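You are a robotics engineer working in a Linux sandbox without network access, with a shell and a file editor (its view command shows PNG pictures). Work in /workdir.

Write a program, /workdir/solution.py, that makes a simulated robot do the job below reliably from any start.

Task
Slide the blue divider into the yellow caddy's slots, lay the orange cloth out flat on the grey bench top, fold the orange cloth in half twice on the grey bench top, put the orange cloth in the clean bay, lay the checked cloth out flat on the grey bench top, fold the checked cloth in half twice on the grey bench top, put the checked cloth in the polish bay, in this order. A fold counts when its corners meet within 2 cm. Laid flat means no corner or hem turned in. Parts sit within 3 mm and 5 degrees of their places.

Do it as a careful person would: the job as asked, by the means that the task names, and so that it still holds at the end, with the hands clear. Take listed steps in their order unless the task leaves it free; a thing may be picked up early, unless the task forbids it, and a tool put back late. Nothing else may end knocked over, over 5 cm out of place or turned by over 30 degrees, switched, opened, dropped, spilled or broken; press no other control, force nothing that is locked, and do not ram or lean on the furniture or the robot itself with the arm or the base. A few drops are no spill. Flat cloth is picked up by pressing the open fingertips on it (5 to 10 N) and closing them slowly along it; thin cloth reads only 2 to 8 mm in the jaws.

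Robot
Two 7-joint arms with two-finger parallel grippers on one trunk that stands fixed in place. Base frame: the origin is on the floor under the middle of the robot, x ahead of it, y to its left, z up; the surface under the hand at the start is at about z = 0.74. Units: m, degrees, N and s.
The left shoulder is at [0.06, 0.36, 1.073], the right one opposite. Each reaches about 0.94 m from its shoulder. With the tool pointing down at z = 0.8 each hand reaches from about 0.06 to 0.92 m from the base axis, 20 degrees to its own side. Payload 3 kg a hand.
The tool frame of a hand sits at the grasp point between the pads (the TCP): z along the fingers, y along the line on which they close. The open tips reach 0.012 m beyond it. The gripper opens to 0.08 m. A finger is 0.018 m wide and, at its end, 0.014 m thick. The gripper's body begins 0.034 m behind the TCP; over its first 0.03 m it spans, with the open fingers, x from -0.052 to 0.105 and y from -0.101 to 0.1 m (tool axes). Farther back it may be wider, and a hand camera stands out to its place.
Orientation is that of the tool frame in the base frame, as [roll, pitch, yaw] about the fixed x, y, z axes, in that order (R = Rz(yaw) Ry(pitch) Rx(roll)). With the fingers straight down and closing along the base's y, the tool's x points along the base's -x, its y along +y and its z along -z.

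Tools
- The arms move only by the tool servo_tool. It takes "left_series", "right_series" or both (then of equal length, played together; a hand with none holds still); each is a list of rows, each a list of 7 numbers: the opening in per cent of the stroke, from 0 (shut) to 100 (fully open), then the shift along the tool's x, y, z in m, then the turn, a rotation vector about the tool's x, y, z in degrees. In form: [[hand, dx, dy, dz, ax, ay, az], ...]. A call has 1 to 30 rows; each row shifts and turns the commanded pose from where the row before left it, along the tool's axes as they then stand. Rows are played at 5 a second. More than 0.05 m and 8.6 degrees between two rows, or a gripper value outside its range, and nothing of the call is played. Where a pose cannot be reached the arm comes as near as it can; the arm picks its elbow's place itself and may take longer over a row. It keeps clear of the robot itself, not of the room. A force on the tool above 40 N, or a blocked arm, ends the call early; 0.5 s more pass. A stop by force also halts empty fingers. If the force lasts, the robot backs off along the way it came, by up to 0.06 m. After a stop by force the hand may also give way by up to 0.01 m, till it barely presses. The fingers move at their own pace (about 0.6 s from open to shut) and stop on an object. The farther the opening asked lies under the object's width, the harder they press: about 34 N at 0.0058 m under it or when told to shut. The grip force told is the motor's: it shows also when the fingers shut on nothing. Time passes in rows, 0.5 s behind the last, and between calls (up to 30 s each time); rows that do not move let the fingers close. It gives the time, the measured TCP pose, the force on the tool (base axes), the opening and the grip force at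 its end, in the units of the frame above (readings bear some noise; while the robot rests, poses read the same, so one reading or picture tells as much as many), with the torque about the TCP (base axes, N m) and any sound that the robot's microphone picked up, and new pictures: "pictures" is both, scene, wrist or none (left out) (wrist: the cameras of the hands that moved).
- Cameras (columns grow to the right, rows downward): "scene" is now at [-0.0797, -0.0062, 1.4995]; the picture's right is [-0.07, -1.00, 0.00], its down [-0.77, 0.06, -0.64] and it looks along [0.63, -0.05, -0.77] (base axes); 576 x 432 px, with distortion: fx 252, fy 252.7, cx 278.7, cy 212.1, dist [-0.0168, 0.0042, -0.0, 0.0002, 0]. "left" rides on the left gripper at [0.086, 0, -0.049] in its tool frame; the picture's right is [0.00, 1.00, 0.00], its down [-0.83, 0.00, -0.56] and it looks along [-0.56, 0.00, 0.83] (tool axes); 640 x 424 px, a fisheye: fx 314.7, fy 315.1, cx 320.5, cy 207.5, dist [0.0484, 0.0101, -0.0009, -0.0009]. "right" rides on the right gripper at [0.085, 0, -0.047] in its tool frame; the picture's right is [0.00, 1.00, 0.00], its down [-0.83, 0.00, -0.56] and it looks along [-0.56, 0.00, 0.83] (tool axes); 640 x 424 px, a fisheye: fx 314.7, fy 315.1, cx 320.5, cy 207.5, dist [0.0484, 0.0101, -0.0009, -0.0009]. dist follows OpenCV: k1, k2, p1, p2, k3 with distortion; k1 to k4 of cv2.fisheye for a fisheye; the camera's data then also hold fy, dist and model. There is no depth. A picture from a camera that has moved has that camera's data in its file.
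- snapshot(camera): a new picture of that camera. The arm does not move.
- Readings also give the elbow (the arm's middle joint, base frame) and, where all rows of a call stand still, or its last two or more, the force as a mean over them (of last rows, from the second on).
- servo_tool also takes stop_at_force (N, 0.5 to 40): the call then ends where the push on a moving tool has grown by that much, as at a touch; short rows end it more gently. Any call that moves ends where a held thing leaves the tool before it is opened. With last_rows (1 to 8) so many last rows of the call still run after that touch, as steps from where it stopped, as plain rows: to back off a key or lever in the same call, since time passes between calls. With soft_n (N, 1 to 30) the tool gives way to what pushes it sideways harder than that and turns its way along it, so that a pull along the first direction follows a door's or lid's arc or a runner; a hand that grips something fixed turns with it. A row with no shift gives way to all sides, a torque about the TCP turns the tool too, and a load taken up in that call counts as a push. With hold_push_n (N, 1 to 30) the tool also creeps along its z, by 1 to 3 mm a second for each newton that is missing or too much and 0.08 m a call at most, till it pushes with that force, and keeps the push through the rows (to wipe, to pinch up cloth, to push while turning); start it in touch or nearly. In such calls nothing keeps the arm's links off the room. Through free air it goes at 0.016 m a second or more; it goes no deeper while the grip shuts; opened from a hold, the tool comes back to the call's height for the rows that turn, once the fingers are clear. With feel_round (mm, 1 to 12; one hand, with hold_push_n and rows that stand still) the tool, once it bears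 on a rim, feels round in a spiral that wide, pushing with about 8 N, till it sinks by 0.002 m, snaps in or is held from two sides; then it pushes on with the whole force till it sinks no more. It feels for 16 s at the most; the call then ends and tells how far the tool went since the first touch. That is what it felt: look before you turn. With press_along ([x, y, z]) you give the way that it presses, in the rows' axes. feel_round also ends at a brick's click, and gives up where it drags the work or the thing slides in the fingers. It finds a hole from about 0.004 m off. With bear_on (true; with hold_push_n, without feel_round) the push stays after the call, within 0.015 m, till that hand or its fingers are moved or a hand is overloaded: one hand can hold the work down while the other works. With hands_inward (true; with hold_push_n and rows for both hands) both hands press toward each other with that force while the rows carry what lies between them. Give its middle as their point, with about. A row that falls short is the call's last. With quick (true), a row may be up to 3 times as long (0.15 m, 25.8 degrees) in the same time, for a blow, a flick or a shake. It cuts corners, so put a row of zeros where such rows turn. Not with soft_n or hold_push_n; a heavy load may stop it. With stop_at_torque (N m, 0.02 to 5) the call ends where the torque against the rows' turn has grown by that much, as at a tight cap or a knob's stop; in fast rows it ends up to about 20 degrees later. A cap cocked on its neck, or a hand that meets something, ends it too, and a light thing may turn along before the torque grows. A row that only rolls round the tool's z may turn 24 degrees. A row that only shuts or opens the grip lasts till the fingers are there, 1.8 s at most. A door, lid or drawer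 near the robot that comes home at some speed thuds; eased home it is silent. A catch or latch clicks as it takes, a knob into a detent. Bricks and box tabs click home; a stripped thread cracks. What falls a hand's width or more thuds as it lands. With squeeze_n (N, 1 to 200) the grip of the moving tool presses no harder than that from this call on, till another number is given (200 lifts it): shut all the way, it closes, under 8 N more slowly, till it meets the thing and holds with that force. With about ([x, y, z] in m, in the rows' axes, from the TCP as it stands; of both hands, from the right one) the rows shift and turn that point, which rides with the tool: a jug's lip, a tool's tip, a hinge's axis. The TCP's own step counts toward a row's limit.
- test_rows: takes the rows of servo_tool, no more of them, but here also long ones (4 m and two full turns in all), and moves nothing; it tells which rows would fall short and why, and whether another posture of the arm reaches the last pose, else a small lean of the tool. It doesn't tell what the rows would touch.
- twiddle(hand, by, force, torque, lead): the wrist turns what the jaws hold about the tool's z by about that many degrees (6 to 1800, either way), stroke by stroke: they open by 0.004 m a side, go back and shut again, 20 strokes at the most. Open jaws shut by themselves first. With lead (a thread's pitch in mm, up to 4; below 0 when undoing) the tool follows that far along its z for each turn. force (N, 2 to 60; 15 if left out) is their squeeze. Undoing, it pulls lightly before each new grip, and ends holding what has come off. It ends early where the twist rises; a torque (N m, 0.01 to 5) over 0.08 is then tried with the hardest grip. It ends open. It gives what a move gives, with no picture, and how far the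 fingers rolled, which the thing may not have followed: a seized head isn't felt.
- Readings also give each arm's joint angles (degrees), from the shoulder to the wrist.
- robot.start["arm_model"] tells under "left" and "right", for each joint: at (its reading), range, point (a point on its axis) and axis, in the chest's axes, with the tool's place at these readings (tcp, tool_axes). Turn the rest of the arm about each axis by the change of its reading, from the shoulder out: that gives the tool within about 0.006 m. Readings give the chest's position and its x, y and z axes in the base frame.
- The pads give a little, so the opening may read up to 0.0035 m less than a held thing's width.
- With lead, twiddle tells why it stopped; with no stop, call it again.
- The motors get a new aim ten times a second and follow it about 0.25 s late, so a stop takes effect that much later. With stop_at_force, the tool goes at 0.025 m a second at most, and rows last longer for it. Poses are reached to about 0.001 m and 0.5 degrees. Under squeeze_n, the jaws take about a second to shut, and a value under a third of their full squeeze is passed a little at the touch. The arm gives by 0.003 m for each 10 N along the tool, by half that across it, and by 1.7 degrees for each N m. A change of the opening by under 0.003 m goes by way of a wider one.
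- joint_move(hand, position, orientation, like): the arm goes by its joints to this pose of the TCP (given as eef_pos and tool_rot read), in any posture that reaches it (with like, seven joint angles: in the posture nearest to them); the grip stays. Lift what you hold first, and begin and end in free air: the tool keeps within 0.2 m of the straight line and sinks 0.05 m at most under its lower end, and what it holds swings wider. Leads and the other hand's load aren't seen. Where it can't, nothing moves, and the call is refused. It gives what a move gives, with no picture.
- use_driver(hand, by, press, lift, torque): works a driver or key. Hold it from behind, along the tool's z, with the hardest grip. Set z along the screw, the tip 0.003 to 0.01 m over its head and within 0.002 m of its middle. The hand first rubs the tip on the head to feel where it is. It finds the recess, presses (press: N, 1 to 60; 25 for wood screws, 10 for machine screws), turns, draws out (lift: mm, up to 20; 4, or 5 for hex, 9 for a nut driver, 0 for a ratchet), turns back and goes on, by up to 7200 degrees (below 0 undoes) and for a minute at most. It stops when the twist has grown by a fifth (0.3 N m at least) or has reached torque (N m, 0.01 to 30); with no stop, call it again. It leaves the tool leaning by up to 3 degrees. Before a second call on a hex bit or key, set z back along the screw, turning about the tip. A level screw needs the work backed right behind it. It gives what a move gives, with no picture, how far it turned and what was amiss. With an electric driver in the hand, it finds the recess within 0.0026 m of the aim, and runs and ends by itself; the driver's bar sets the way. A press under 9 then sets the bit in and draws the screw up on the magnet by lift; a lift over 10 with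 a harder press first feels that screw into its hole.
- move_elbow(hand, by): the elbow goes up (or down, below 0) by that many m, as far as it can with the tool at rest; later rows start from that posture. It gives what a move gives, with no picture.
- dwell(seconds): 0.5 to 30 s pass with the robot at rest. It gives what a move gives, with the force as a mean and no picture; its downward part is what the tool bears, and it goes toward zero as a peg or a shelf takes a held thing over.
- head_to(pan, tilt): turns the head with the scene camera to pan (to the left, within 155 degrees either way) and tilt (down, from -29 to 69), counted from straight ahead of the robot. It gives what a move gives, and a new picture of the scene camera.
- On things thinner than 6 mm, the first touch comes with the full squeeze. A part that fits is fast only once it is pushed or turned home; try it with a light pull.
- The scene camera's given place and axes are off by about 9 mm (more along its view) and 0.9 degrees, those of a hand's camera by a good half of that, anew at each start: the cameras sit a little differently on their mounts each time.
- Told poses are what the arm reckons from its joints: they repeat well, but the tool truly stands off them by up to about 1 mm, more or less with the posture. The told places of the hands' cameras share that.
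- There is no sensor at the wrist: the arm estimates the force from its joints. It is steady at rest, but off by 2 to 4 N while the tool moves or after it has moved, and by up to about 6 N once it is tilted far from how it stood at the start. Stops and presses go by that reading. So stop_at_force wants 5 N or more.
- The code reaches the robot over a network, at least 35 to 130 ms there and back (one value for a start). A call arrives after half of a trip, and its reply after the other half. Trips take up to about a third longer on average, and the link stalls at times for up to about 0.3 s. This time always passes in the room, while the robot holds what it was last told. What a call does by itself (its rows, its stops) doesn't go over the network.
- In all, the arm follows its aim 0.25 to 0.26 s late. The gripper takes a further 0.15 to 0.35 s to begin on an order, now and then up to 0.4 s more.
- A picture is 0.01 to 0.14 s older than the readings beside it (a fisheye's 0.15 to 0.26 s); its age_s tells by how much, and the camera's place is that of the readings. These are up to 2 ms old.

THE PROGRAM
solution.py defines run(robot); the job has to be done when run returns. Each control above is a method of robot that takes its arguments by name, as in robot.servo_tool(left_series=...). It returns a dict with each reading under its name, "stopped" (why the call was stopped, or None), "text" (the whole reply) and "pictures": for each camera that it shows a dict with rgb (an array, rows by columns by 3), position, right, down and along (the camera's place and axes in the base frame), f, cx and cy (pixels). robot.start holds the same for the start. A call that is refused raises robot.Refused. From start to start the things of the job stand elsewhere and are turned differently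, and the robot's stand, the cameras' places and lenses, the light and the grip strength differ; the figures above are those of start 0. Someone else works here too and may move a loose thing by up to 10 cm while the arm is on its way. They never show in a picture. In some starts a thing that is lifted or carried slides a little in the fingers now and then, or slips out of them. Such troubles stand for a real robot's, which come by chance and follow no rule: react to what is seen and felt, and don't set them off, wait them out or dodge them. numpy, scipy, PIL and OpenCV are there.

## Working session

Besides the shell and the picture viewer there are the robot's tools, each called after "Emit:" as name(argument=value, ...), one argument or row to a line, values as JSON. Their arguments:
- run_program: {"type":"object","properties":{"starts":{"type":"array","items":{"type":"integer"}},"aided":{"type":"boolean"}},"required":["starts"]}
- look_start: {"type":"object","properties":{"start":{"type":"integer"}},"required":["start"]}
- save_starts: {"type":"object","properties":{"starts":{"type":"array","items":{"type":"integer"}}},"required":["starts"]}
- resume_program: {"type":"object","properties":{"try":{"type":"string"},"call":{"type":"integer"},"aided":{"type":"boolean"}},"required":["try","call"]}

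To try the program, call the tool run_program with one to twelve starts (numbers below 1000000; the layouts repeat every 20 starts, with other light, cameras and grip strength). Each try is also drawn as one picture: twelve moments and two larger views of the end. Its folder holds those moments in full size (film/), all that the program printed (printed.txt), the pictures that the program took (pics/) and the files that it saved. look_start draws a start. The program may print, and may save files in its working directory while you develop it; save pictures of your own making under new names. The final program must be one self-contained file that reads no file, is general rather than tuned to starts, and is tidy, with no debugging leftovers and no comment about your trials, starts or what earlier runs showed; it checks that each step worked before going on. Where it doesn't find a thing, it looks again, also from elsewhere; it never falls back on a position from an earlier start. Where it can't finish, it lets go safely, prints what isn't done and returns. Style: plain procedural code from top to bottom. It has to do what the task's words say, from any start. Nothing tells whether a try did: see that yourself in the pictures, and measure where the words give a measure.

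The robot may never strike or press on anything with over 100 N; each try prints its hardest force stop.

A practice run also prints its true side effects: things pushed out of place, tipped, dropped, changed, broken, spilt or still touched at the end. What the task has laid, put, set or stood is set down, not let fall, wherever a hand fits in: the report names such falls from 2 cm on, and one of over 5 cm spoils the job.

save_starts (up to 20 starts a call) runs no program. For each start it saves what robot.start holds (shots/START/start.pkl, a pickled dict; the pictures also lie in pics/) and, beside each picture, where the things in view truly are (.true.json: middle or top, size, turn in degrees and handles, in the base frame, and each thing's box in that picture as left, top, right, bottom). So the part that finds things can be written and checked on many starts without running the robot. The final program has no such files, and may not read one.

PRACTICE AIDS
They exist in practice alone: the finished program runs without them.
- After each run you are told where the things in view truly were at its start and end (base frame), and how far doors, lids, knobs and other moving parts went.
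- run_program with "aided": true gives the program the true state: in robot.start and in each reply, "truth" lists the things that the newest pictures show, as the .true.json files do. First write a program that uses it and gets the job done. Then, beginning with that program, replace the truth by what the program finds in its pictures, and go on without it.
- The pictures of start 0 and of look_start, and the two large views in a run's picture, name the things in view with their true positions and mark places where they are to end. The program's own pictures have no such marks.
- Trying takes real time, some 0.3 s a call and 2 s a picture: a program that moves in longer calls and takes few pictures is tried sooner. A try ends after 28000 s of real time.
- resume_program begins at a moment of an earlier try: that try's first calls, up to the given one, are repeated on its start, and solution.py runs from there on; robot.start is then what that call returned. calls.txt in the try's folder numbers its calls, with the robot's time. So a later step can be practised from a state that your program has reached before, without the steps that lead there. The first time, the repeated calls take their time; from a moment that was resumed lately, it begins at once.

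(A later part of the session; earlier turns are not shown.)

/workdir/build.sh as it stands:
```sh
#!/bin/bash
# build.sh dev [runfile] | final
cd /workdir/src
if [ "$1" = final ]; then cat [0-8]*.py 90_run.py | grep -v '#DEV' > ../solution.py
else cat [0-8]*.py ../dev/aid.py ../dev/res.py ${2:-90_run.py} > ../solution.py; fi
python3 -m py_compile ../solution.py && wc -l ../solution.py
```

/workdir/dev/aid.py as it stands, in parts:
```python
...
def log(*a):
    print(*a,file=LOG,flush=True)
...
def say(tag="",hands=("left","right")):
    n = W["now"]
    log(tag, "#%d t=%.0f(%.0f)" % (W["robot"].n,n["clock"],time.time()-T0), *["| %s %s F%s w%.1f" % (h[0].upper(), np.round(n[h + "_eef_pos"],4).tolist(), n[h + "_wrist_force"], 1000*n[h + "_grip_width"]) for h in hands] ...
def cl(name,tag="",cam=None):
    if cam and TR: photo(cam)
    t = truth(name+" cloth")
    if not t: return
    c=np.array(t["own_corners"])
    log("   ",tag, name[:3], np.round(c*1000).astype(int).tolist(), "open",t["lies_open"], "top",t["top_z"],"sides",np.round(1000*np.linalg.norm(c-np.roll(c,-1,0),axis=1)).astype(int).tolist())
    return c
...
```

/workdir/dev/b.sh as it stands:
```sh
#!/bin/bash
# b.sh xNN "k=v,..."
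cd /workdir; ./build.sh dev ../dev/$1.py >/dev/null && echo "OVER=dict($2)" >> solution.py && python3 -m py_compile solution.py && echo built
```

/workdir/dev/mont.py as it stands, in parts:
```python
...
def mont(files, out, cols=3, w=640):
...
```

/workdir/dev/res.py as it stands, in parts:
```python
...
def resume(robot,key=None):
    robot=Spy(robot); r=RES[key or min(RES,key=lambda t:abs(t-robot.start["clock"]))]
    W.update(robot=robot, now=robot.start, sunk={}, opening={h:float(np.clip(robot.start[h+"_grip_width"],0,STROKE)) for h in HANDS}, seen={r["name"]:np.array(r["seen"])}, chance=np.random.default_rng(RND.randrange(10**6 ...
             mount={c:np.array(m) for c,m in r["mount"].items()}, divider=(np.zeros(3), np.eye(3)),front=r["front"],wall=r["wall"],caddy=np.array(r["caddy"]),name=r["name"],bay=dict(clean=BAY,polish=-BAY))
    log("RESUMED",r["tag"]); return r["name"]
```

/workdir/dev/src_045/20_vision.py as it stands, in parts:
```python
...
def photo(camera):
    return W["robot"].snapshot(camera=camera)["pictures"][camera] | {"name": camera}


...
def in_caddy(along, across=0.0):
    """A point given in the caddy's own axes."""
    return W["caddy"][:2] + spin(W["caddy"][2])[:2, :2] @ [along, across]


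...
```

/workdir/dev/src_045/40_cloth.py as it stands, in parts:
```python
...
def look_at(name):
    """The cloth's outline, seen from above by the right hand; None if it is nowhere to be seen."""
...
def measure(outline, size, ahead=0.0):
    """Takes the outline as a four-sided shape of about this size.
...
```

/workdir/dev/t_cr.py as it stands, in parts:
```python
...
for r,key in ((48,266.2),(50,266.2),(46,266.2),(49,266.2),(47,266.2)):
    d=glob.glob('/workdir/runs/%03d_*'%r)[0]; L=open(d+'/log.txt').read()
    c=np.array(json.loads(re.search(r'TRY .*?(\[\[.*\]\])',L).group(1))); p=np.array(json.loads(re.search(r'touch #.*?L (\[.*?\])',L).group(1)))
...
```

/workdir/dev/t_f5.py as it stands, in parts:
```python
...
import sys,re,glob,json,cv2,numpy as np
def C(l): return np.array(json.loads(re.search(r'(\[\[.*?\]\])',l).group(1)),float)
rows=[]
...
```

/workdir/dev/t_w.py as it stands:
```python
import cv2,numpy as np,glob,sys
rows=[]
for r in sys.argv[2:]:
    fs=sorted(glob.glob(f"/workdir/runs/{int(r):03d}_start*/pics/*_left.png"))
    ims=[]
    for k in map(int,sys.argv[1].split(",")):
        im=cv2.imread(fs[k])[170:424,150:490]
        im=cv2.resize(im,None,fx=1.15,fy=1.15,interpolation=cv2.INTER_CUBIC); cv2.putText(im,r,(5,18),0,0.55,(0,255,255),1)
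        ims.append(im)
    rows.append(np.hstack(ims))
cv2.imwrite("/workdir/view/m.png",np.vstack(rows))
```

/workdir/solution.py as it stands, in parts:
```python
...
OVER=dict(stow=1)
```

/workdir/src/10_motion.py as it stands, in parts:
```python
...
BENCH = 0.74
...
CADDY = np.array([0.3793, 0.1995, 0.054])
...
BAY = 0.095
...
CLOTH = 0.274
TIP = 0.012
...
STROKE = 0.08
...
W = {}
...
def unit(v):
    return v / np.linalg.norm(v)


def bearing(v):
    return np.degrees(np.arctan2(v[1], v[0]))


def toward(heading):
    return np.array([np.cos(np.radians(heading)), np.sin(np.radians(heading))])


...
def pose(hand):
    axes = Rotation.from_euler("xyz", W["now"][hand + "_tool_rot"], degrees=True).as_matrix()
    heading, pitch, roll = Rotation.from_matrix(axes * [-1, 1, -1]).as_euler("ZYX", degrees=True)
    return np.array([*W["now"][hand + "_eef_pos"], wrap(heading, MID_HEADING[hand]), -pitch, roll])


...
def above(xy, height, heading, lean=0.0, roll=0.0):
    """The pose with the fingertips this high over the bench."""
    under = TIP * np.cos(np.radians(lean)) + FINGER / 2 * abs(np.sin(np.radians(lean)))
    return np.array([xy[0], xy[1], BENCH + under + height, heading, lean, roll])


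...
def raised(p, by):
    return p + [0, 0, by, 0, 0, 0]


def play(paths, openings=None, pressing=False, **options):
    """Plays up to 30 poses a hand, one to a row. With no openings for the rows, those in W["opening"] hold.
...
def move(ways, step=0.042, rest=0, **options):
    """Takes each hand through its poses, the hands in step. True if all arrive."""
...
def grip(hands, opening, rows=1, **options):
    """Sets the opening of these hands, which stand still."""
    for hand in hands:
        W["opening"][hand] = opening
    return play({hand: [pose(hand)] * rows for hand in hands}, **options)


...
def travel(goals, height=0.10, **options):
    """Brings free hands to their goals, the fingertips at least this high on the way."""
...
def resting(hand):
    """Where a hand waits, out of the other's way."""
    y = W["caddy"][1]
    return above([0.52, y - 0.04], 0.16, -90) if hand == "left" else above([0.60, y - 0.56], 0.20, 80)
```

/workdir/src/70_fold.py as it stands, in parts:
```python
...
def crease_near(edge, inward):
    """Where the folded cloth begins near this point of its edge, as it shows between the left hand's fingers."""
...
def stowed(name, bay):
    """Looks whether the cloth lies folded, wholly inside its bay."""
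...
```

```bash
cd /workdir; sed -E 's/elb.*//' runs/051_start111/log.txt | cut -c1-170; python3 dev/t_w.py 0,2,3,4 51
```

```text
RESUMED 35:111:9
laid #1 t=267(87) | L [0.5124, -0.0058, 0.7811] F[0.2, -1.7, 0.7] w3.7 | R [0.5121, -0.1034, 0.7822] F[-1.6, 1.0, 0.0] w3.3 
    held ora [[404, 27, 747], [408, 28, 741], [401, 26, 744], [399, 25, 745]] open 0.23 top 0.793 sides [7, 8, 2, 6]
look01 #6 t=272(106) 
    seen ora [[404, 27, 747], [408, 27, 741], [401, 26, 744], [399, 24, 745]] open 0.26 top 0.757 sides [7, 8, 3, 6]
FOLDED True blunt 5 stray 3 quad [131. 135. 138. 142.] PAIRS [ 3.  4.  6.  7.  8. 10.]
crease shift -3.0
touch #12 t=284(121) | L [0.5349, -0.0274, 0.7559] F[-1.0, 1.5, 6.4] w35.9 
pinch #13 t=287(136) | L [0.5195, -0.0266, 0.7571] F[2.4, 1.4, 13.9] w7.9 
    edge ora [[426, 47, 741], [403, 32, 741], [397, 30, 746], [395, 29, 746]] open 0.26 top 0.765 sides [27, 8, 2, 36]
look02 #18 t=293(152) 
    seen ora [[415, 48, 741], [393, 31, 741], [386, 30, 746], [384, 28, 746]] open 0.28 top 0.756 sides [28, 9, 3, 37]
FOLDED True blunt 10 stray 9 quad [141. 139. 142. 136.] PAIRS [ 3.  9. 11. 28. 34. 37.]
crease shift -7.2
touch #22 t=302(163) | L [0.5197, -0.0156, 0.7554] F[-4.0, 2.4, 8.2] w36.5 
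pinch #23 t=305(174) | L [0.5055, -0.0159, 0.7556] F[3.6, 1.6, 13.9] w2.2 
    edge ora [[411, 48, 741], [384, 29, 741], [378, 27, 746], [376, 25, 746]] open 0.28 top 0.758 sides [33, 8, 3, 42]
look03 #28 t=311(189) 
    seen ora [[389, 47, 741], [362, 27, 741], [356, 25, 746], [354, 23, 746]] open 0.28 top 0.757 sides [34, 8, 3, 43]
FOLDED False blunt 11 stray 12 quad [141. 139. 139. 136.] PAIRS [ 3.  8. 10. 34. 40. 43.]
```

```bash
cd /workdir; python3 dev/t_w.py 0,2,3,4,5 51; python3 - <<'E'
import cv2,numpy as np
a=cv2.imread('/workdir/view/m.png'); b=np.hstack([cv2.imread('/workdir/runs/051_start111/top0%d.png'%i)[140:373,30:230] for i in (1,2,3)]); b=cv2.resize(b,None,fx=2,fy=2,interpolation=cv2.INTER_CUBIC)
c=np.zeros((a.shape[0]+b.shape[0],a.shape[1],3),np.uint8); c[:a.shape[0]]=a; c[a.shape[0]:,:b.shape[1]]=b; cv2.imwrite('/workdir/view/m.png',c)
E
```

```text
(no output)
```

View /workdir/view/m.png

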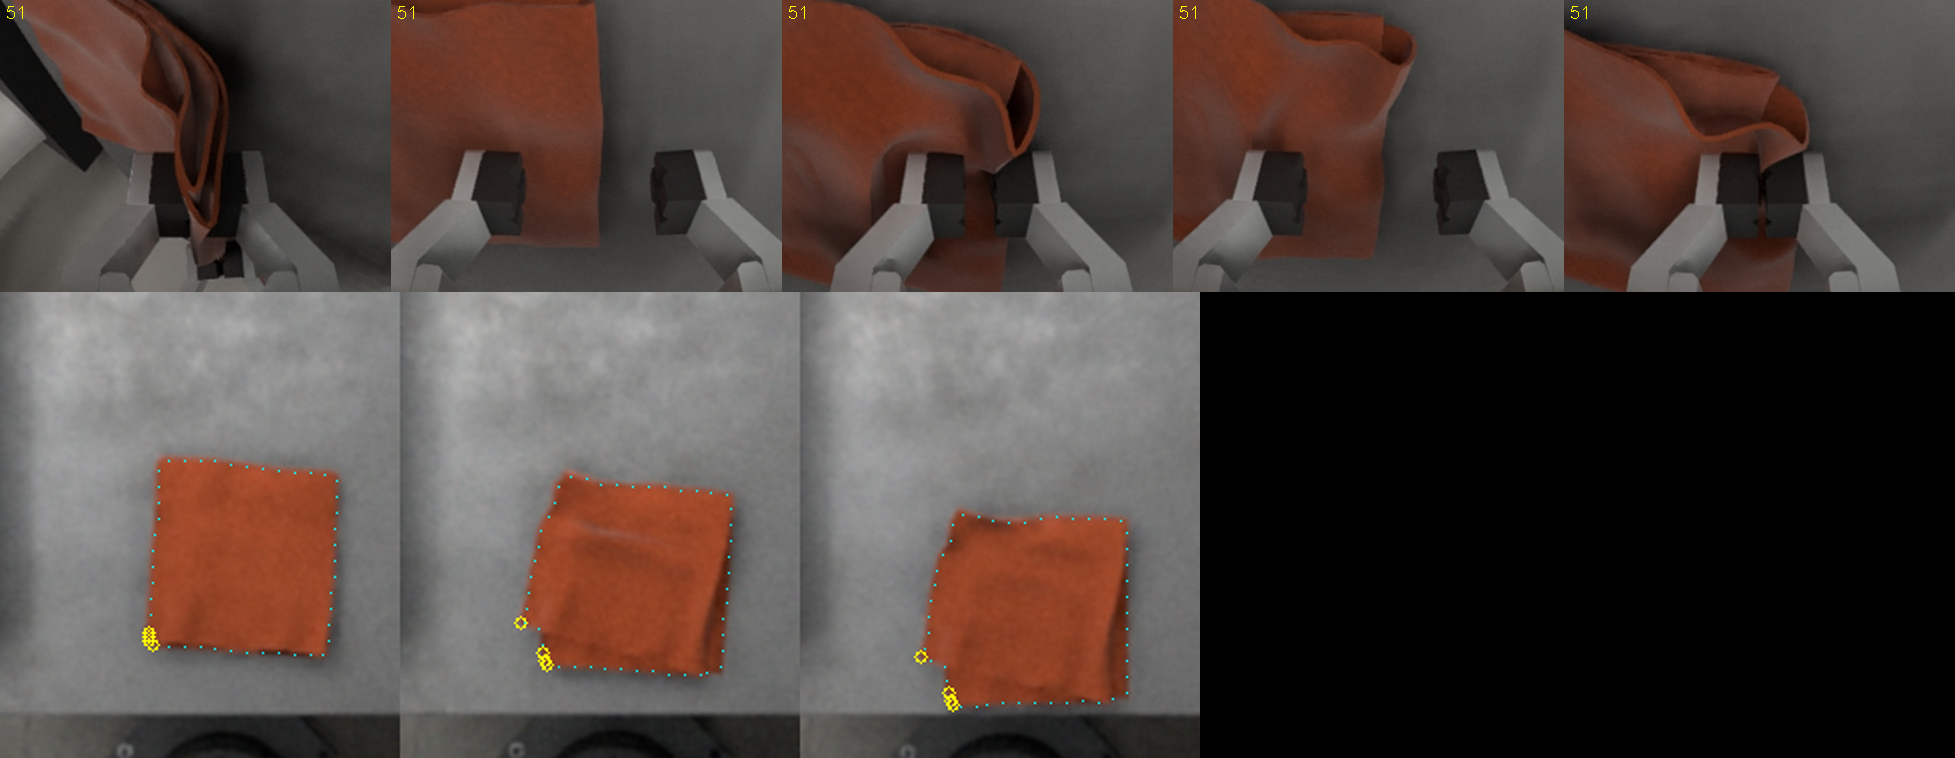

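```bash
cd /workdir; cat > dev/x29.py <<'E'
def scoop_pose(pin,inward,heading,g,roll,lift,shift=0.0):
    t=np.radians(roll); out=0.014*(roll>0); a=g/2+out
    u=out-a*np.cos(t)+TIP*np.sin(t)+shift; z=a*np.sin(t)+TIP*np.cos(t)
    return np.array([*(pin+u*inward),BENCH+lift+z,heading,0.0,roll])
def finish(name,inward,along=0.043):
    middle=BAY; along_,sense,length,start=middle+0.016+(0.043-along),-1,OVER.get("length",0.12),pose("left")
    def over(across,height): return above(in_caddy(along_,sense*across),height,W["caddy"][2]-180)
    peel=[above(start[:2]+part*length*inward,height,start[3]) for part,height in ((0.3,0.65*length),(0.7,length+0.02))]
    move({"left":peel},step=0.02,rest=1)
    move({"left":[raised(pose("left"),0.08),over(-0.165,length+0.10),over(-0.165,length+0.038)]},step=0.03,rest=2)
    say("over bay",["left"]); c=cl(name,"hang","left"); log("DOWN",np.round(1000*(pose("left")[2]-c[:,2])))
    arc=[over(-0.098+(length-0.018)*np.sin(a),CADDY[2]+(length-0.018)*np.cos(a)) for a in (0,0.4,0.8,1.2)]
    move({"left":[*arc,over(length-0.095,0.04),over(length-0.066,0.016)]},step=0.015)
    grip(["left"],0.035); move({"left":raised(pose("left"),0.10)},step=0.02)
    stowed(name,"clean")
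def attempt(name,depth,keys,along=0.043,full=True,**kw):
    """keys: (gap, roll, height of the pinning tip, shift inward) in mm"""
    corners=measure(look_at(name),np.full(2,CLOTH/2))[0]; log("TRY",OVER)
    a=unit(corners[1]-corners[0]); heading,edge=bearing(a),corners[0]+along*a; inward=toward(heading-90)
    W["opening"]["left"]=keys[0][0]/1000
    travel({"left":above(edge,0.025,heading),"right":resting("right")},height=0.07,rest=2)
    pin=crease_near(edge,inward)+depth/1000*inward
    P=lambda k:scoop_pose(pin,inward,heading,k[0]/1000,k[1],k[2]/1000,k[3]/1000 if len(k)>3 else 0)
    p=P(keys[0]); move({"left":[raised(p,0.025),raised(p,0.008),raised(p,0.003)]},step=0.009,rest=1)
    last=keys[0]
    for k in keys:
        k,last=np.array([*k,0][:4],float),np.array([*last,0][:4],float); n=int(max(1,abs(k[0]-last[0])/4,abs(k[1]-last[1])/5)+0.99)
        ks=[last+(k-last)*(i+1)/n for i in range(n)]
        path=[P(last),*[P(x) for x in ks],raised(P(k),-0.0002)]; gaps=[x[0]/1000 for x in ks]+[k[0]/1000]*2
        play({"left":path},gaps,True,squeeze_n=30); say("key %s"%k[:3].tolist(),["left"]); cl(name,"at","left"); last=k
    if full: finish(name,inward,along)
def run(robot):
    name=resume(robot,OVER.get("res",241.4)); W["opening"].update(left=STROKE,right=STROKE); W["seen"][name]=np.array(OVER.get("seen",[0.46,-0.055]))
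    attempt(name,**OVER)
E
cat > dev/r.sh <<'E'
#!/bin/bash
# r.sh RUN...: short log and wrist montage
cd /workdir; for r in "$@"; do python3 - $r <<'P'
import sys,glob,re,json,numpy as np
L=open(glob.glob('/workdir/runs/%03d_*'%int(sys.argv[1]))[0]+'/log.txt').read().split('\n'); base=None; head=''
for l in L:
    m=re.search(r'(\[\[.*?\]\])',l); t=l.strip()
    if t.startswith('seen') and base is None: base=np.array(json.loads(m.group(1))); print(sys.argv[1],'base',(base-base[3])[:,:2].tolist())
    elif t.startswith('key'): head=re.sub(r' #.*?F\[',' F[',l).split(' elb')[0]
    elif t.startswith('at '): print('  ',head,(np.array(json.loads(m.group(1)))-base)[:,:2].tolist())
    elif t.startswith(('DOWN','STOWED','STOP','SHORT','stowed')): print('  ',t[:110])
P
done
python3 - "$@" <<'P'
import cv2,numpy as np,glob,sys
rows=[]
for r in sys.argv[1:]:
    fs=sorted(glob.glob(f"/workdir/runs/{int(r):03d}_start*/pics/*_left.png"))[1:9]; ims=[]
    for f in fs:
        im=cv2.imread(f); im=np.clip(im*(100/np.median(im)),0,255).astype(np.uint8)[170:400,200:440][::-1,::-1].copy(); cv2.putText(im,r,(5,18),0,0.55,(0,255,255),1); ims.append(im)
    rows.append(np.hstack(ims+[ims[0]*0]*(8-len(ims))))
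cv2.imwrite("/workdir/view/m.png",np.vstack(rows))
P
E
chmod +x dev/r.sh; sed -n 130,136p runs/051_start111/calls.txt; dev/b.sh x29 "depth=22,keys=[(30,-1.5,-1.5),(22,-1.5,-1.5),(17,-1.5,-1.5),(12,-1.5,-1.5),(7,-1.5,-1.5),(0,-1.5,-1.5)]"
```

```text
130 266.7 s snapshot
131 267.9 s servo_tool
132 269.1 s servo_tool
133 272.2 s servo_tool
134 272.3 s snapshot
135 275.9 s servo_tool
136 276.0 s snapshot
built
```

Emit:
resume_program(
  try="051_start111",
  call=134,
  aided=true,
)

```text
start 111: the program ran to its end; ended at 312 s after 25 calls; force stops 0; side effects: none; picture: runs/052_start111/film.png
truly, at the start (base frame, m): blue divider middle [0.551, 0.437, 0.78], turned -94.0 degrees; orange cloth middle [0.512, -0.271, 0.758], its own corners [[0.489, -0.289, 0.741], [0.45, -0.206, 0.741], [0.538, -0.183, 0.741], [0.585, -0.351, 0.741]], 30% lying open; grey bench top top [0.745, 0.295, 0.74], turned 90.0 degrees; clean bay top [0.67, 0.25, 0.744], turned -180.0 degrees; checked cloth middle [0.738, -0.255, 0.757], its own corners [[0.794, -0.303, 0.744], [0.783, -0.192, 0.743], [0.73, -0.143, 0.744], [0.703, -0.316, 0.745]], 27% lying open; polish bay top [0.48, 0.25, 0.744], turned -180.0 degrees; yellow wiper caddy middle [0.575, 0.25, 0.767], turned -180.0 degrees; divider rest middle [0.551, 0.437, 0.751], turned -94.0 degrees
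truly, at the end (base frame, m): blue divider middle [0.575, 0.249, 0.778], turned -180.0 degrees; orange cloth middle [0.662, 0.252, 0.749], its own corners [[0.756, 0.29, 0.745], [0.721, 0.316, 0.746], [0.723, 0.318, 0.749], [0.723, 0.319, 0.751]], 28% lying open; grey bench top top [0.745, 0.295, 0.74], turned 90.0 degrees; clean bay top [0.67, 0.25, 0.744], turned 180.0 degrees; checked cloth middle [0.77, -0.423, 0.758], its own corners [[0.725, -0.461, 0.742], [0.77, -0.379, 0.749], [0.819, -0.42, 0.741], [0.715, -0.387, 0.741]], 19% lying open; polish bay top [0.48, 0.25, 0.744], turned 180.0 degrees; yellow wiper caddy middle [0.575, 0.25, 0.767], turned 180.0 degrees; divider rest middle [0.551, 0.437, 0.751], turned -94.0 degrees
```

```bash
cd /workdir; dev/b.sh x29 "depth=40,keys=[(46,0,-1),(38,0,-1),(33,14,-1),(26,17,-1),(18,12,-1),(0,3,6,-6)]"
```

```text
built
```

Emit:
resume_program(
  try="051_start111",
  call=134,
  aided=true,
)

```text
start 111: the program ran to its end; ended at 312 s after 25 calls; force stops 0; side effects: none; picture: runs/053_start111/film.png
truly, at the start (base frame, m): blue divider middle [0.551, 0.437, 0.78], turned -94.0 degrees; orange cloth middle [0.512, -0.271, 0.758], its own corners [[0.489, -0.289, 0.741], [0.45, -0.206, 0.741], [0.538, -0.183, 0.741], [0.585, -0.351, 0.741]], 30% lying open; grey bench top top [0.745, 0.295, 0.74], turned 90.0 degrees; clean bay top [0.67, 0.25, 0.744], turned -180.0 degrees; checked cloth middle [0.738, -0.255, 0.757], its own corners [[0.794, -0.303, 0.744], [0.783, -0.192, 0.743], [0.73, -0.143, 0.744], [0.703, -0.316, 0.745]], 27% lying open; polish bay top [0.48, 0.25, 0.744], turned -180.0 degrees; yellow wiper caddy middle [0.575, 0.25, 0.767], turned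 -180.0 degrees; divider rest middle [0.551, 0.437, 0.751], turned -94.0 degrees
truly, at the end (base frame, m): blue divider middle [0.575, 0.249, 0.778], turned 180.0 degrees; orange cloth middle [0.669, 0.292, 0.768], its own corners [[0.75, 0.292, 0.745], [0.723, 0.32, 0.749], [0.623, 0.305, 0.748], [0.672, 0.35, 0.741]], 29% lying open; grey bench top top [0.745, 0.295, 0.74], turned 90.0 degrees; clean bay top [0.67, 0.249, 0.744], turned 180.0 degrees; checked cloth middle [0.77, -0.423, 0.758], its own corners [[0.725, -0.461, 0.742], [0.77, -0.379, 0.749], [0.819, -0.42, 0.741], [0.715, -0.387, 0.741]], 19% lying open; polish bay top [0.48, 0.25, 0.744], turned 180.0 degrees; yellow wiper caddy middle [0.575, 0.249, 0.767], turned 180.0 degrees; divider rest middle [0.551, 0.437, 0.751], turned -94.0 degrees
```

```bash
cd /workdir; dev/r.sh 52 53
```

```text
52 base [[5, 3], [9, 3], [2, 2], [0, 0]]
   key [30.0, -1.5, -1.5] F[-3.4, 6.0, 17.7] w30.4 [[2, 0], [1, 0], [1, 0], [1, 0]]
   key [22.0, -1.5, -1.5] F[2.1, 2.7, 17.3] w24.4 [[3, -1], [2, -1], [2, -1], [3, -1]]
   key [17.0, -1.5, -1.5] F[4.1, -1.2, 15.4] w18.7 [[3, -1], [2, -1], [2, -1], [2, -1]]
   STOP call 12 stopped in row 4 (left hand): the held thing left the tool; the commanded pose is now the measure
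   key [12.0, -1.5, -1.5] F[-0.2, 0.1, 2.9] w12.3 [[15, 11], [2, 2], [2, 2], [2, 2]]
   key [7.0, -1.5, -1.5] F[1.9, 4.4, 16.7] w9.0 [[16, 12], [2, 2], [2, 2], [3, 2]]
   key [0.0, -1.5, -1.5] F[4.2, 0.8, 15.1] w3.1 [[16, 11], [3, 2], [3, 2], [3, 3]]
   DOWN [102. 140. 142. 140.]
   stowed ora [[756, 290, 745], [721, 316, 746], [723, 318, 749], [723, 319, 751]] open 0.28 top 0.772 sides [44,
   STOWED [143. 166.] out [83. 78.] area 1.09 PAIRS [ 2.  4.  6. 43. 44. 44.]
53 base [[5, 3], [9, 3], [2, 2], [0, 0]]
   key [46.0, 0.0, -1.0] F[-3.8, 4.8, 13.9] w46.2 [[1, 0], [0, 0], [0, 0], [0, 0]]
   key [38.0, 0.0, -1.0] F[2.5, 1.1, 14.5] w37.6 [[4, 0], [3, 1], [3, 0], [4, 1]]
   key [33.0, 14.0, -1.0] F[1.1, 1.4, 13.2] w31.2 [[0, -1], [-1, 0], [-1, -1], [0, 0]]
   key [26.0, 17.0, -1.0] F[1.9, 1.3, 13.5] w25.5 [[2, 0], [1, 0], [1, 0], [1, 0]]
   key [18.0, 12.0, -1.0] F[4.2, 1.6, 14.2] w17.2 [[3, 0], [2, 0], [2, 0], [3, 0]]
   key [0.0, 3.0, 6.0] F[1.3, 1.7, 5.3] w2.0 [[-3, -1], [0, 0], [0, 0], [-1, 0]]
   DOWN [121. 151. 164. 168.]
   stowed ora [[750, 292, 745], [723, 320, 749], [623, 305, 748], [672, 350, 741]] open 0.29 top 0.817 sides [39,
   STOWED [194. 180.] out [ 95. 146.] area 1.29 PAIRS [ 39.  60.  67.  97. 101. 128.]
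```

View /workdir/view/m.png

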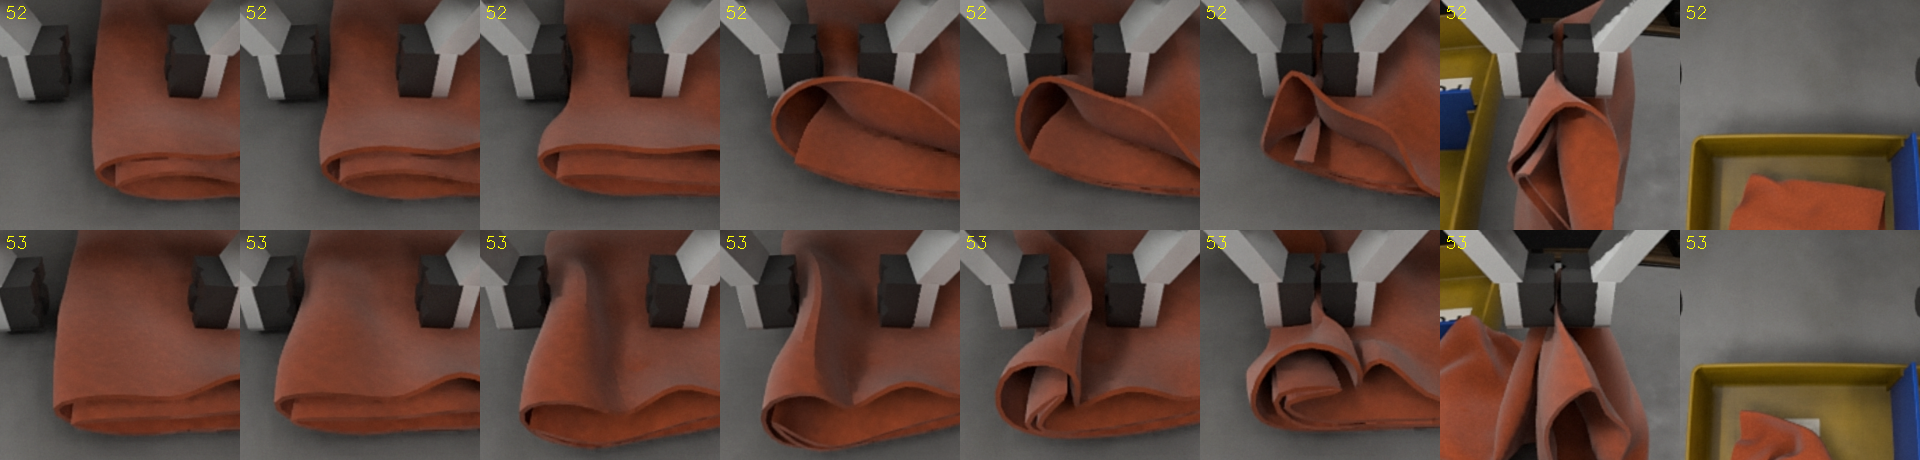

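```bash
cd /workdir; cat > dev/x30.py <<'E'
def scoop_pose(pin,inward,heading,g,roll,lift,shift=0.0):
    t=np.radians(roll); out=0.014*(roll>0); a=g/2+out
    u=out-a*np.cos(t)+TIP*np.sin(t)+shift; z=a*np.sin(t)+TIP*np.cos(t)
    return np.array([*(pin+u*inward),BENCH+lift+z,heading,0.0,-roll*(toward(heading+90)@inward)])
def finish(name,inward):
    length,start=0.182,pose("left"); e=np.array([-1,-1])/2**0.5
    def over(s,height): return above(in_caddy(*(np.array([BAY,0])+s*e)),height,W["caddy"][2]-45)
    peel=[above(start[:2]+part*length*inward,height,start[3]) for part,height in ((0.3,0.65*length),(0.7,length+0.02))]
    move({"left":peel},step=0.02,rest=1); cl(name,"peeled","left")
    move({"left":[raised(pose("left"),0.07),over(-0.19,length+0.09),over(-0.19,length+0.025)]},step=0.03,rest=2)
    say("over bay",["left"]); c=cl(name,"hang","left"); photo("scene"); log("DOWN",np.round(1000*(pose("left")[2]-c[:,2])),"xy",np.round(1000*(c[:,:2]-pose("left")[:2])).tolist())
    arc=[over(-0.135+(length-0.025)*np.sin(a),CADDY[2]+(length-0.025)*np.cos(a)) for a in (0,0.4,0.8,1.2)]
    move({"left":[*arc,over(0.045,0.07),over(OVER.get("end",0.075),0.036)]},step=0.015); say("in bay",["left"]); cl(name,"before","left")
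    grip(["left"],0.02); move({"left":raised(pose("left"),0.10)},step=0.02)
    stowed(name,"clean")
def attempt(name,depth,keys,full=True,steps=False,**kw):
    outline=look_at(name); corners=measure(outline,np.full(2,CLOTH/2))[0]; log("TRY",OVER)
    inward=unit(corners[3]-corners[1]); heading=bearing(inward)-90
    pin=corners[1]+(((outline-corners[1])@inward).min()+depth/1000)*inward
    W["opening"]["left"]=keys[0][0]/1000
    P=lambda k:scoop_pose(pin,inward,heading,k[0]/1000,k[1],k[2]/1000,k[3]/1000 if len(k)>3 else 0)
    p=P(keys[0]); travel({"left":raised(p,0.025),"right":resting("right")},height=0.07); photo("left")
    move({"left":[raised(p,0.008),raised(p,0.003)]},step=0.009,rest=1)
    last=keys[0]; path=[P(last)]; gaps=[]
    for j,k in enumerate(keys):
        k,last=np.array([*k,0][:4],float),np.array([*last,0][:4],float); n=int(max(1,abs(k[0]-last[0])/4.5,abs(k[1]-last[1])/5)+0.99)
        ks=[last+(k-last)*(i+1)/n for i in range(n)]; path+=[P(x) for x in ks]; gaps+=[x[0]/1000 for x in ks]; last=k
        if (steps and j) or j==len(keys)-1:
            play({"left":path+[raised(P(k),-0.0002)]},gaps+[k[0]/1000]*2,True,squeeze_n=30); say("key %s"%k[:3].tolist(),["left"]); cl(name,"at","left"); path=[P(k)]; gaps=[]
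    if full: finish(name,inward)
def run(robot):
    name=resume(robot,OVER.get("res",241.4)); W["opening"].update(left=STROKE,right=STROKE); W["seen"][name]=np.array(OVER.get("seen",[0.46,-0.055]))
    attempt(name,**OVER)
E
dev/b.sh x30 "depth=28,steps=1,keys=[(36,-1.5,-1),(18,-1.5,-1),(10,-1.5,-1),(0,-1.5,-1)]"
```

```text
built
```

Emit:
resume_program(
  try="051_start111",
  call=134,
  aided=true,
)

```text
start 111: the program ran to its end; ended at 310 s after 22 calls; force stops 0; side effects: none; picture: runs/054_start111/film.png
truly, at the start (base frame, m): blue divider middle [0.551, 0.437, 0.78], turned -94.0 degrees; orange cloth middle [0.512, -0.271, 0.758], its own corners [[0.489, -0.289, 0.741], [0.45, -0.206, 0.741], [0.538, -0.183, 0.741], [0.585, -0.351, 0.741]], 30% lying open; grey bench top top [0.745, 0.295, 0.74], turned 90.0 degrees; clean bay top [0.67, 0.25, 0.744], turned -180.0 degrees; checked cloth middle [0.738, -0.255, 0.757], its own corners [[0.794, -0.303, 0.744], [0.783, -0.192, 0.743], [0.73, -0.143, 0.744], [0.703, -0.316, 0.745]], 27% lying open; polish bay top [0.48, 0.25, 0.744], turned -180.0 degrees; yellow wiper caddy middle [0.575, 0.25, 0.767], turned -180.0 degrees; divider rest middle [0.551, 0.437, 0.751], turned -94.0 degrees
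truly, at the end (base frame, m): blue divider middle [0.574, 0.249, 0.778], turned -180.0 degrees; orange cloth middle [0.667, 0.214, 0.762], its own corners [[0.73, 0.269, 0.75], [0.721, 0.223, 0.745], [0.722, 0.245, 0.745], [0.721, 0.27, 0.745]], 19% lying open; grey bench top top [0.745, 0.295, 0.74], turned 90.0 degrees; clean bay top [0.67, 0.25, 0.744], turned -180.0 degrees; checked cloth middle [0.77, -0.423, 0.758], its own corners [[0.725, -0.461, 0.742], [0.77, -0.379, 0.749], [0.819, -0.42, 0.741], [0.715, -0.387, 0.741]], 19% lying open; polish bay top [0.48, 0.25, 0.744], turned -180.0 degrees; yellow wiper caddy middle [0.575, 0.25, 0.767], turned -180.0 degrees; divider rest middle [0.551, 0.437, 0.751], turned -94.0 degrees
```

```bash
cd /workdir; dev/r.sh 54; python3 - <<'E'
import glob,sys
sys.path.insert(0,'/workdir/dev')
from mont import mont
import cv2,numpy as np
fs=sorted(glob.glob('/workdir/runs/054_start111/pics/*.png'))[-5:]
a=cv2.imread('/workdir/view/m.png'); mont(fs,'/workdir/view/m2.png',3,640); b=cv2.imread('/workdir/view/m2.png'); cv2.imwrite('/workdir/view/m.png',np.vstack([a,b]))
E
```

```text
54 base [[5, 3], [9, 3], [2, 2], [0, 0]]
   STOP call 6 stopped in row 7 (left hand): the held thing left the tool; the commanded pose is now the measured
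   key [18.0, -1.5, -1.0] F[-0.8, 1.1, 2.5] w17.8 [[4, -5], [4, -4], [4, -5], [4, -4]]
   key [10.0, -1.5, -1.0] F[1.1, -2.4, 11.2] w9.2 [[3, -4], [3, -3], [3, -4], [3, -4]]
   key [0.0, -1.5, -1.0] F[2.0, -2.0, 11.8] w3.5 [[0, 0], [0, 0], [0, -1], [0, 0]]
   DOWN [170. 172. 178. 182.] xy [[37.0, -1.0], [30.0, -45.0], [15.0, -32.0], [18.0, -20.0]]
   stowed ora [[730, 269, 750], [721, 223, 745], [722, 245, 745], [721, 270, 745]] open 0.19 top 0.797 sides [47,
   STOWED [133. 144.] out [ 85. 100.] area 0.77 PAIRS [10. 22. 25. 26. 47. 47.]
```

View /workdir/view/m.png

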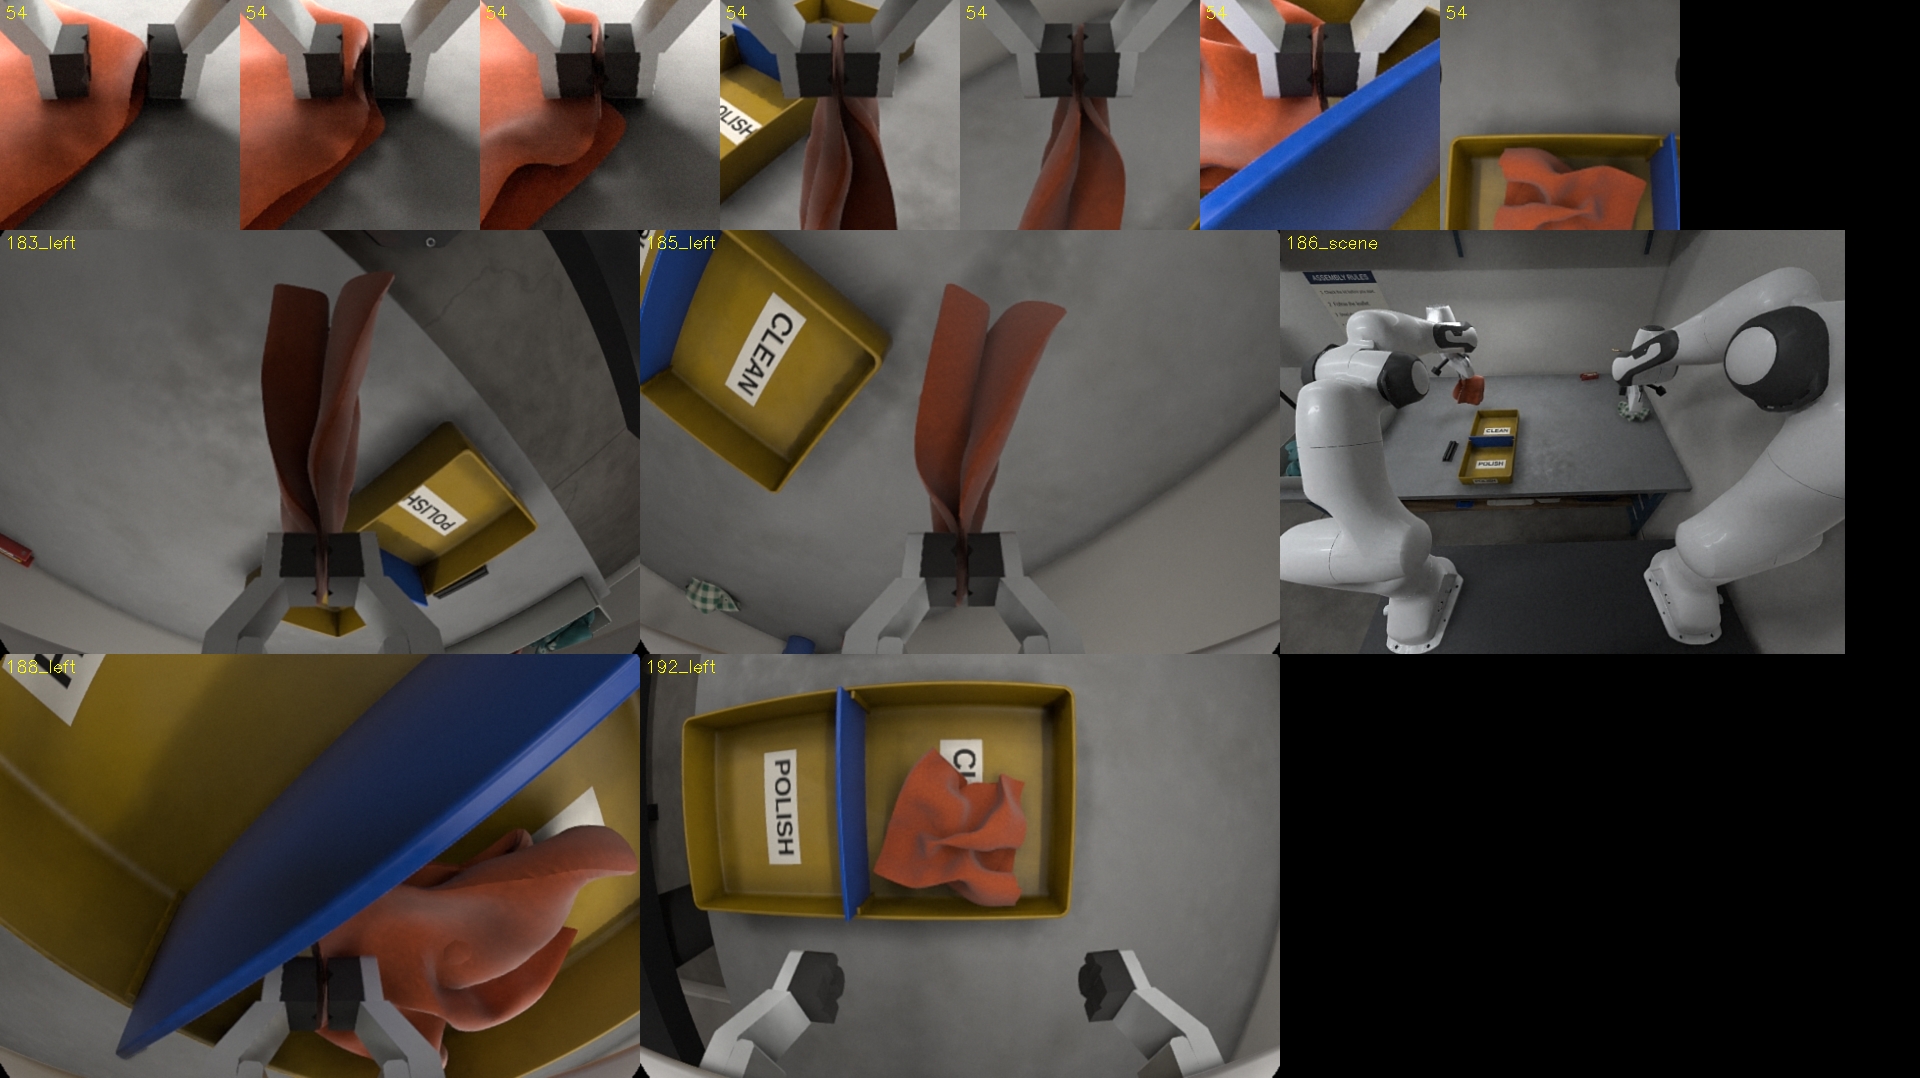

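```bash
cd /workdir; dev/b.sh x29 "depth=23,keys=[(31,0,-1),(23,0,-1),(19,17,-1),(14,19,-1),(10,4,1),(0,0,2)]"
```

```text
built
```

Emit:
resume_program(
  try="051_start111",
  call=134,
  aided=true,
)

```text
start 111: the program ran to its end; ended at 312 s after 25 calls; force stops 0; side effects: none; picture: runs/055_start111/film.png
truly, at the start (base frame, m): blue divider middle [0.551, 0.437, 0.78], turned -94.0 degrees; orange cloth middle [0.512, -0.271, 0.758], its own corners [[0.489, -0.289, 0.741], [0.45, -0.206, 0.741], [0.538, -0.183, 0.741], [0.585, -0.351, 0.741]], 30% lying open; grey bench top top [0.745, 0.295, 0.74], turned 90.0 degrees; clean bay top [0.67, 0.25, 0.744], turned -180.0 degrees; checked cloth middle [0.738, -0.255, 0.757], its own corners [[0.794, -0.303, 0.744], [0.783, -0.192, 0.743], [0.73, -0.143, 0.744], [0.703, -0.316, 0.745]], 27% lying open; polish bay top [0.48, 0.25, 0.744], turned -180.0 degrees; yellow wiper caddy middle [0.575, 0.25, 0.767], turned -180.0 degrees; divider rest middle [0.551, 0.437, 0.751], turned -94.0 degrees
truly, at the end (base frame, m): blue divider middle [0.574, 0.249, 0.778], turned -180.0 degrees; orange cloth middle [0.669, 0.253, 0.75], its own corners [[0.76, 0.292, 0.745], [0.722, 0.319, 0.746], [0.728, 0.32, 0.749], [0.726, 0.321, 0.75]], 28% lying open; grey bench top top [0.745, 0.295, 0.74], turned 90.0 degrees; clean bay top [0.67, 0.25, 0.744], turned -180.0 degrees; checked cloth middle [0.77, -0.423, 0.758], its own corners [[0.725, -0.461, 0.742], [0.77, -0.379, 0.749], [0.819, -0.42, 0.741], [0.715, -0.387, 0.741]], 19% lying open; polish bay top [0.48, 0.25, 0.744], turned -180.0 degrees; yellow wiper caddy middle [0.575, 0.25, 0.767], turned -180.0 degrees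; divider rest middle [0.551, 0.437, 0.751], turned -94.0 degrees
```

```bash
cd /workdir; dev/b.sh x29 "depth=40,keys=[(46,0,-1),(38,0,-1),(31,15,-1),(25,15,-1),(23,0,-1),(23,-8,5),(0,-3,3,-20)]"
```

```text
built
```

Emit:
resume_program(
  try="051_start111",
  call=134,
  aided=true,
)

```text
start 111: the program ran to its end; ended at 314 s after 27 calls; force stops 0; side effects: none; picture: runs/056_start111/film.png
truly, at the start (base frame, m): blue divider middle [0.551, 0.437, 0.78], turned -94.0 degrees; orange cloth middle [0.512, -0.271, 0.758], its own corners [[0.489, -0.289, 0.741], [0.45, -0.206, 0.741], [0.538, -0.183, 0.741], [0.585, -0.351, 0.741]], 30% lying open; grey bench top top [0.745, 0.295, 0.74], turned 90.0 degrees; clean bay top [0.67, 0.25, 0.744], turned -180.0 degrees; checked cloth middle [0.738, -0.255, 0.757], its own corners [[0.794, -0.303, 0.744], [0.783, -0.192, 0.743], [0.73, -0.143, 0.744], [0.703, -0.316, 0.745]], 27% lying open; polish bay top [0.48, 0.25, 0.744], turned -180.0 degrees; yellow wiper caddy middle [0.575, 0.25, 0.767], turned -180.0 degrees; divider rest middle [0.551, 0.437, 0.751], turned -94.0 degrees
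truly, at the end (base frame, m): blue divider middle [0.575, 0.249, 0.778], turned -180.0 degrees; orange cloth middle [0.668, 0.251, 0.75], its own corners [[0.742, 0.299, 0.749], [0.733, 0.314, 0.746], [0.734, 0.316, 0.751], [0.728, 0.321, 0.751]], 26% lying open; grey bench top top [0.745, 0.295, 0.74], turned 90.0 degrees; clean bay top [0.67, 0.25, 0.744], turned 180.0 degrees; checked cloth middle [0.77, -0.423, 0.758], its own corners [[0.725, -0.461, 0.742], [0.77, -0.379, 0.749], [0.819, -0.42, 0.741], [0.715, -0.387, 0.741]], 19% lying open; polish bay top [0.48, 0.25, 0.744], turned 180.0 degrees; yellow wiper caddy middle [0.575, 0.25, 0.767], turned 180.0 degrees; divider rest middle [0.551, 0.437, 0.751], turned -94.0 degrees
```

```bash
cd /workdir; dev/r.sh 55 56
```

```text
55 base [[5, 3], [9, 3], [2, 2], [0, 0]]
   key [31.0, 0.0, -1.0] F[-2.7, 5.8, 15.7] w31.2 [[1, 0], [0, 0], [0, 0], [0, 0]]
   key [23.0, 0.0, -1.0] F[3.2, 1.0, 14.0] w22.9 [[4, 0], [3, 0], [3, 0], [3, 1]]
   key [19.0, 17.0, -1.0] F[1.8, 1.8, 14.6] w18.5 [[-1, -2], [-2, -1], [-2, -2], [-1, -1]]
   key [14.0, 19.0, -1.0] F[1.9, -0.3, 13.8] w12.5 [[1, -1], [-1, -1], [-1, -2], [0, -1]]
   key [10.0, 4.0, 1.0] F[2.3, 0.5, 10.9] w9.0 [[1, -1], [-1, -1], [0, -1], [0, -1]]
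   key [0.0, 0.0, 2.0] F[2.6, -0.2, 11.4] w3.7 [[1, 0], [-1, -1], [-1, -2], [-1, -1]]
   DOWN [101. 139. 139. 139.]
   stowed ora [[760, 292, 745], [722, 319, 746], [728, 320, 749], [726, 321, 750]] open 0.28 top 0.78 sides [47, 
   STOWED [144. 170.] out [87. 78.] area 1.10 PAIRS [ 2.  6.  7. 43. 45. 47.]
56 base [[5, 3], [9, 3], [2, 2], [0, 0]]
   key [46.0, 0.0, -1.0] F[-2.5, 4.4, 15.1] w46.2 [[1, 0], [0, 0], [0, 0], [0, 0]]
   key [38.0, 0.0, -1.0] F[2.4, 1.3, 14.4] w37.8 [[4, 0], [3, 0], [3, 0], [4, 1]]
   key [31.0, 15.0, -1.0] F[2.4, 0.4, 12.7] w29.7 [[1, 0], [1, 0], [1, 0], [1, 0]]
   key [25.0, 15.0, -1.0] F[2.3, -0.5, 14.0] w24.0 [[2, 0], [1, 0], [1, 0], [1, 0]]
   key [23.0, 0.0, -1.0] F[1.4, 0.4, 14.2] w22.7 [[1, 0], [1, 0], [1, 0], [1, 0]]
   key [23.0, -8.0, 5.0] F[1.3, -0.4, 9.2] w22.9 [[1, 0], [0, 0], [1, 0], [1, 0]]
   key [0.0, -3.0, 3.0] F[-2.8, 0.3, 8.2] w3.5 [[4, 3], [-4, 1], [-4, 0], [-4, 0]]
   DOWN [114. 140. 141. 143.]
   stowed ora [[742, 299, 749], [733, 314, 746], [734, 316, 751], [728, 321, 751]] open 0.26 top 0.773 sides [18,
   STOWED [146. 144.] out [73. 74.] area 0.98 PAIRS [ 5.  8. 10. 18. 19. 26.]
```

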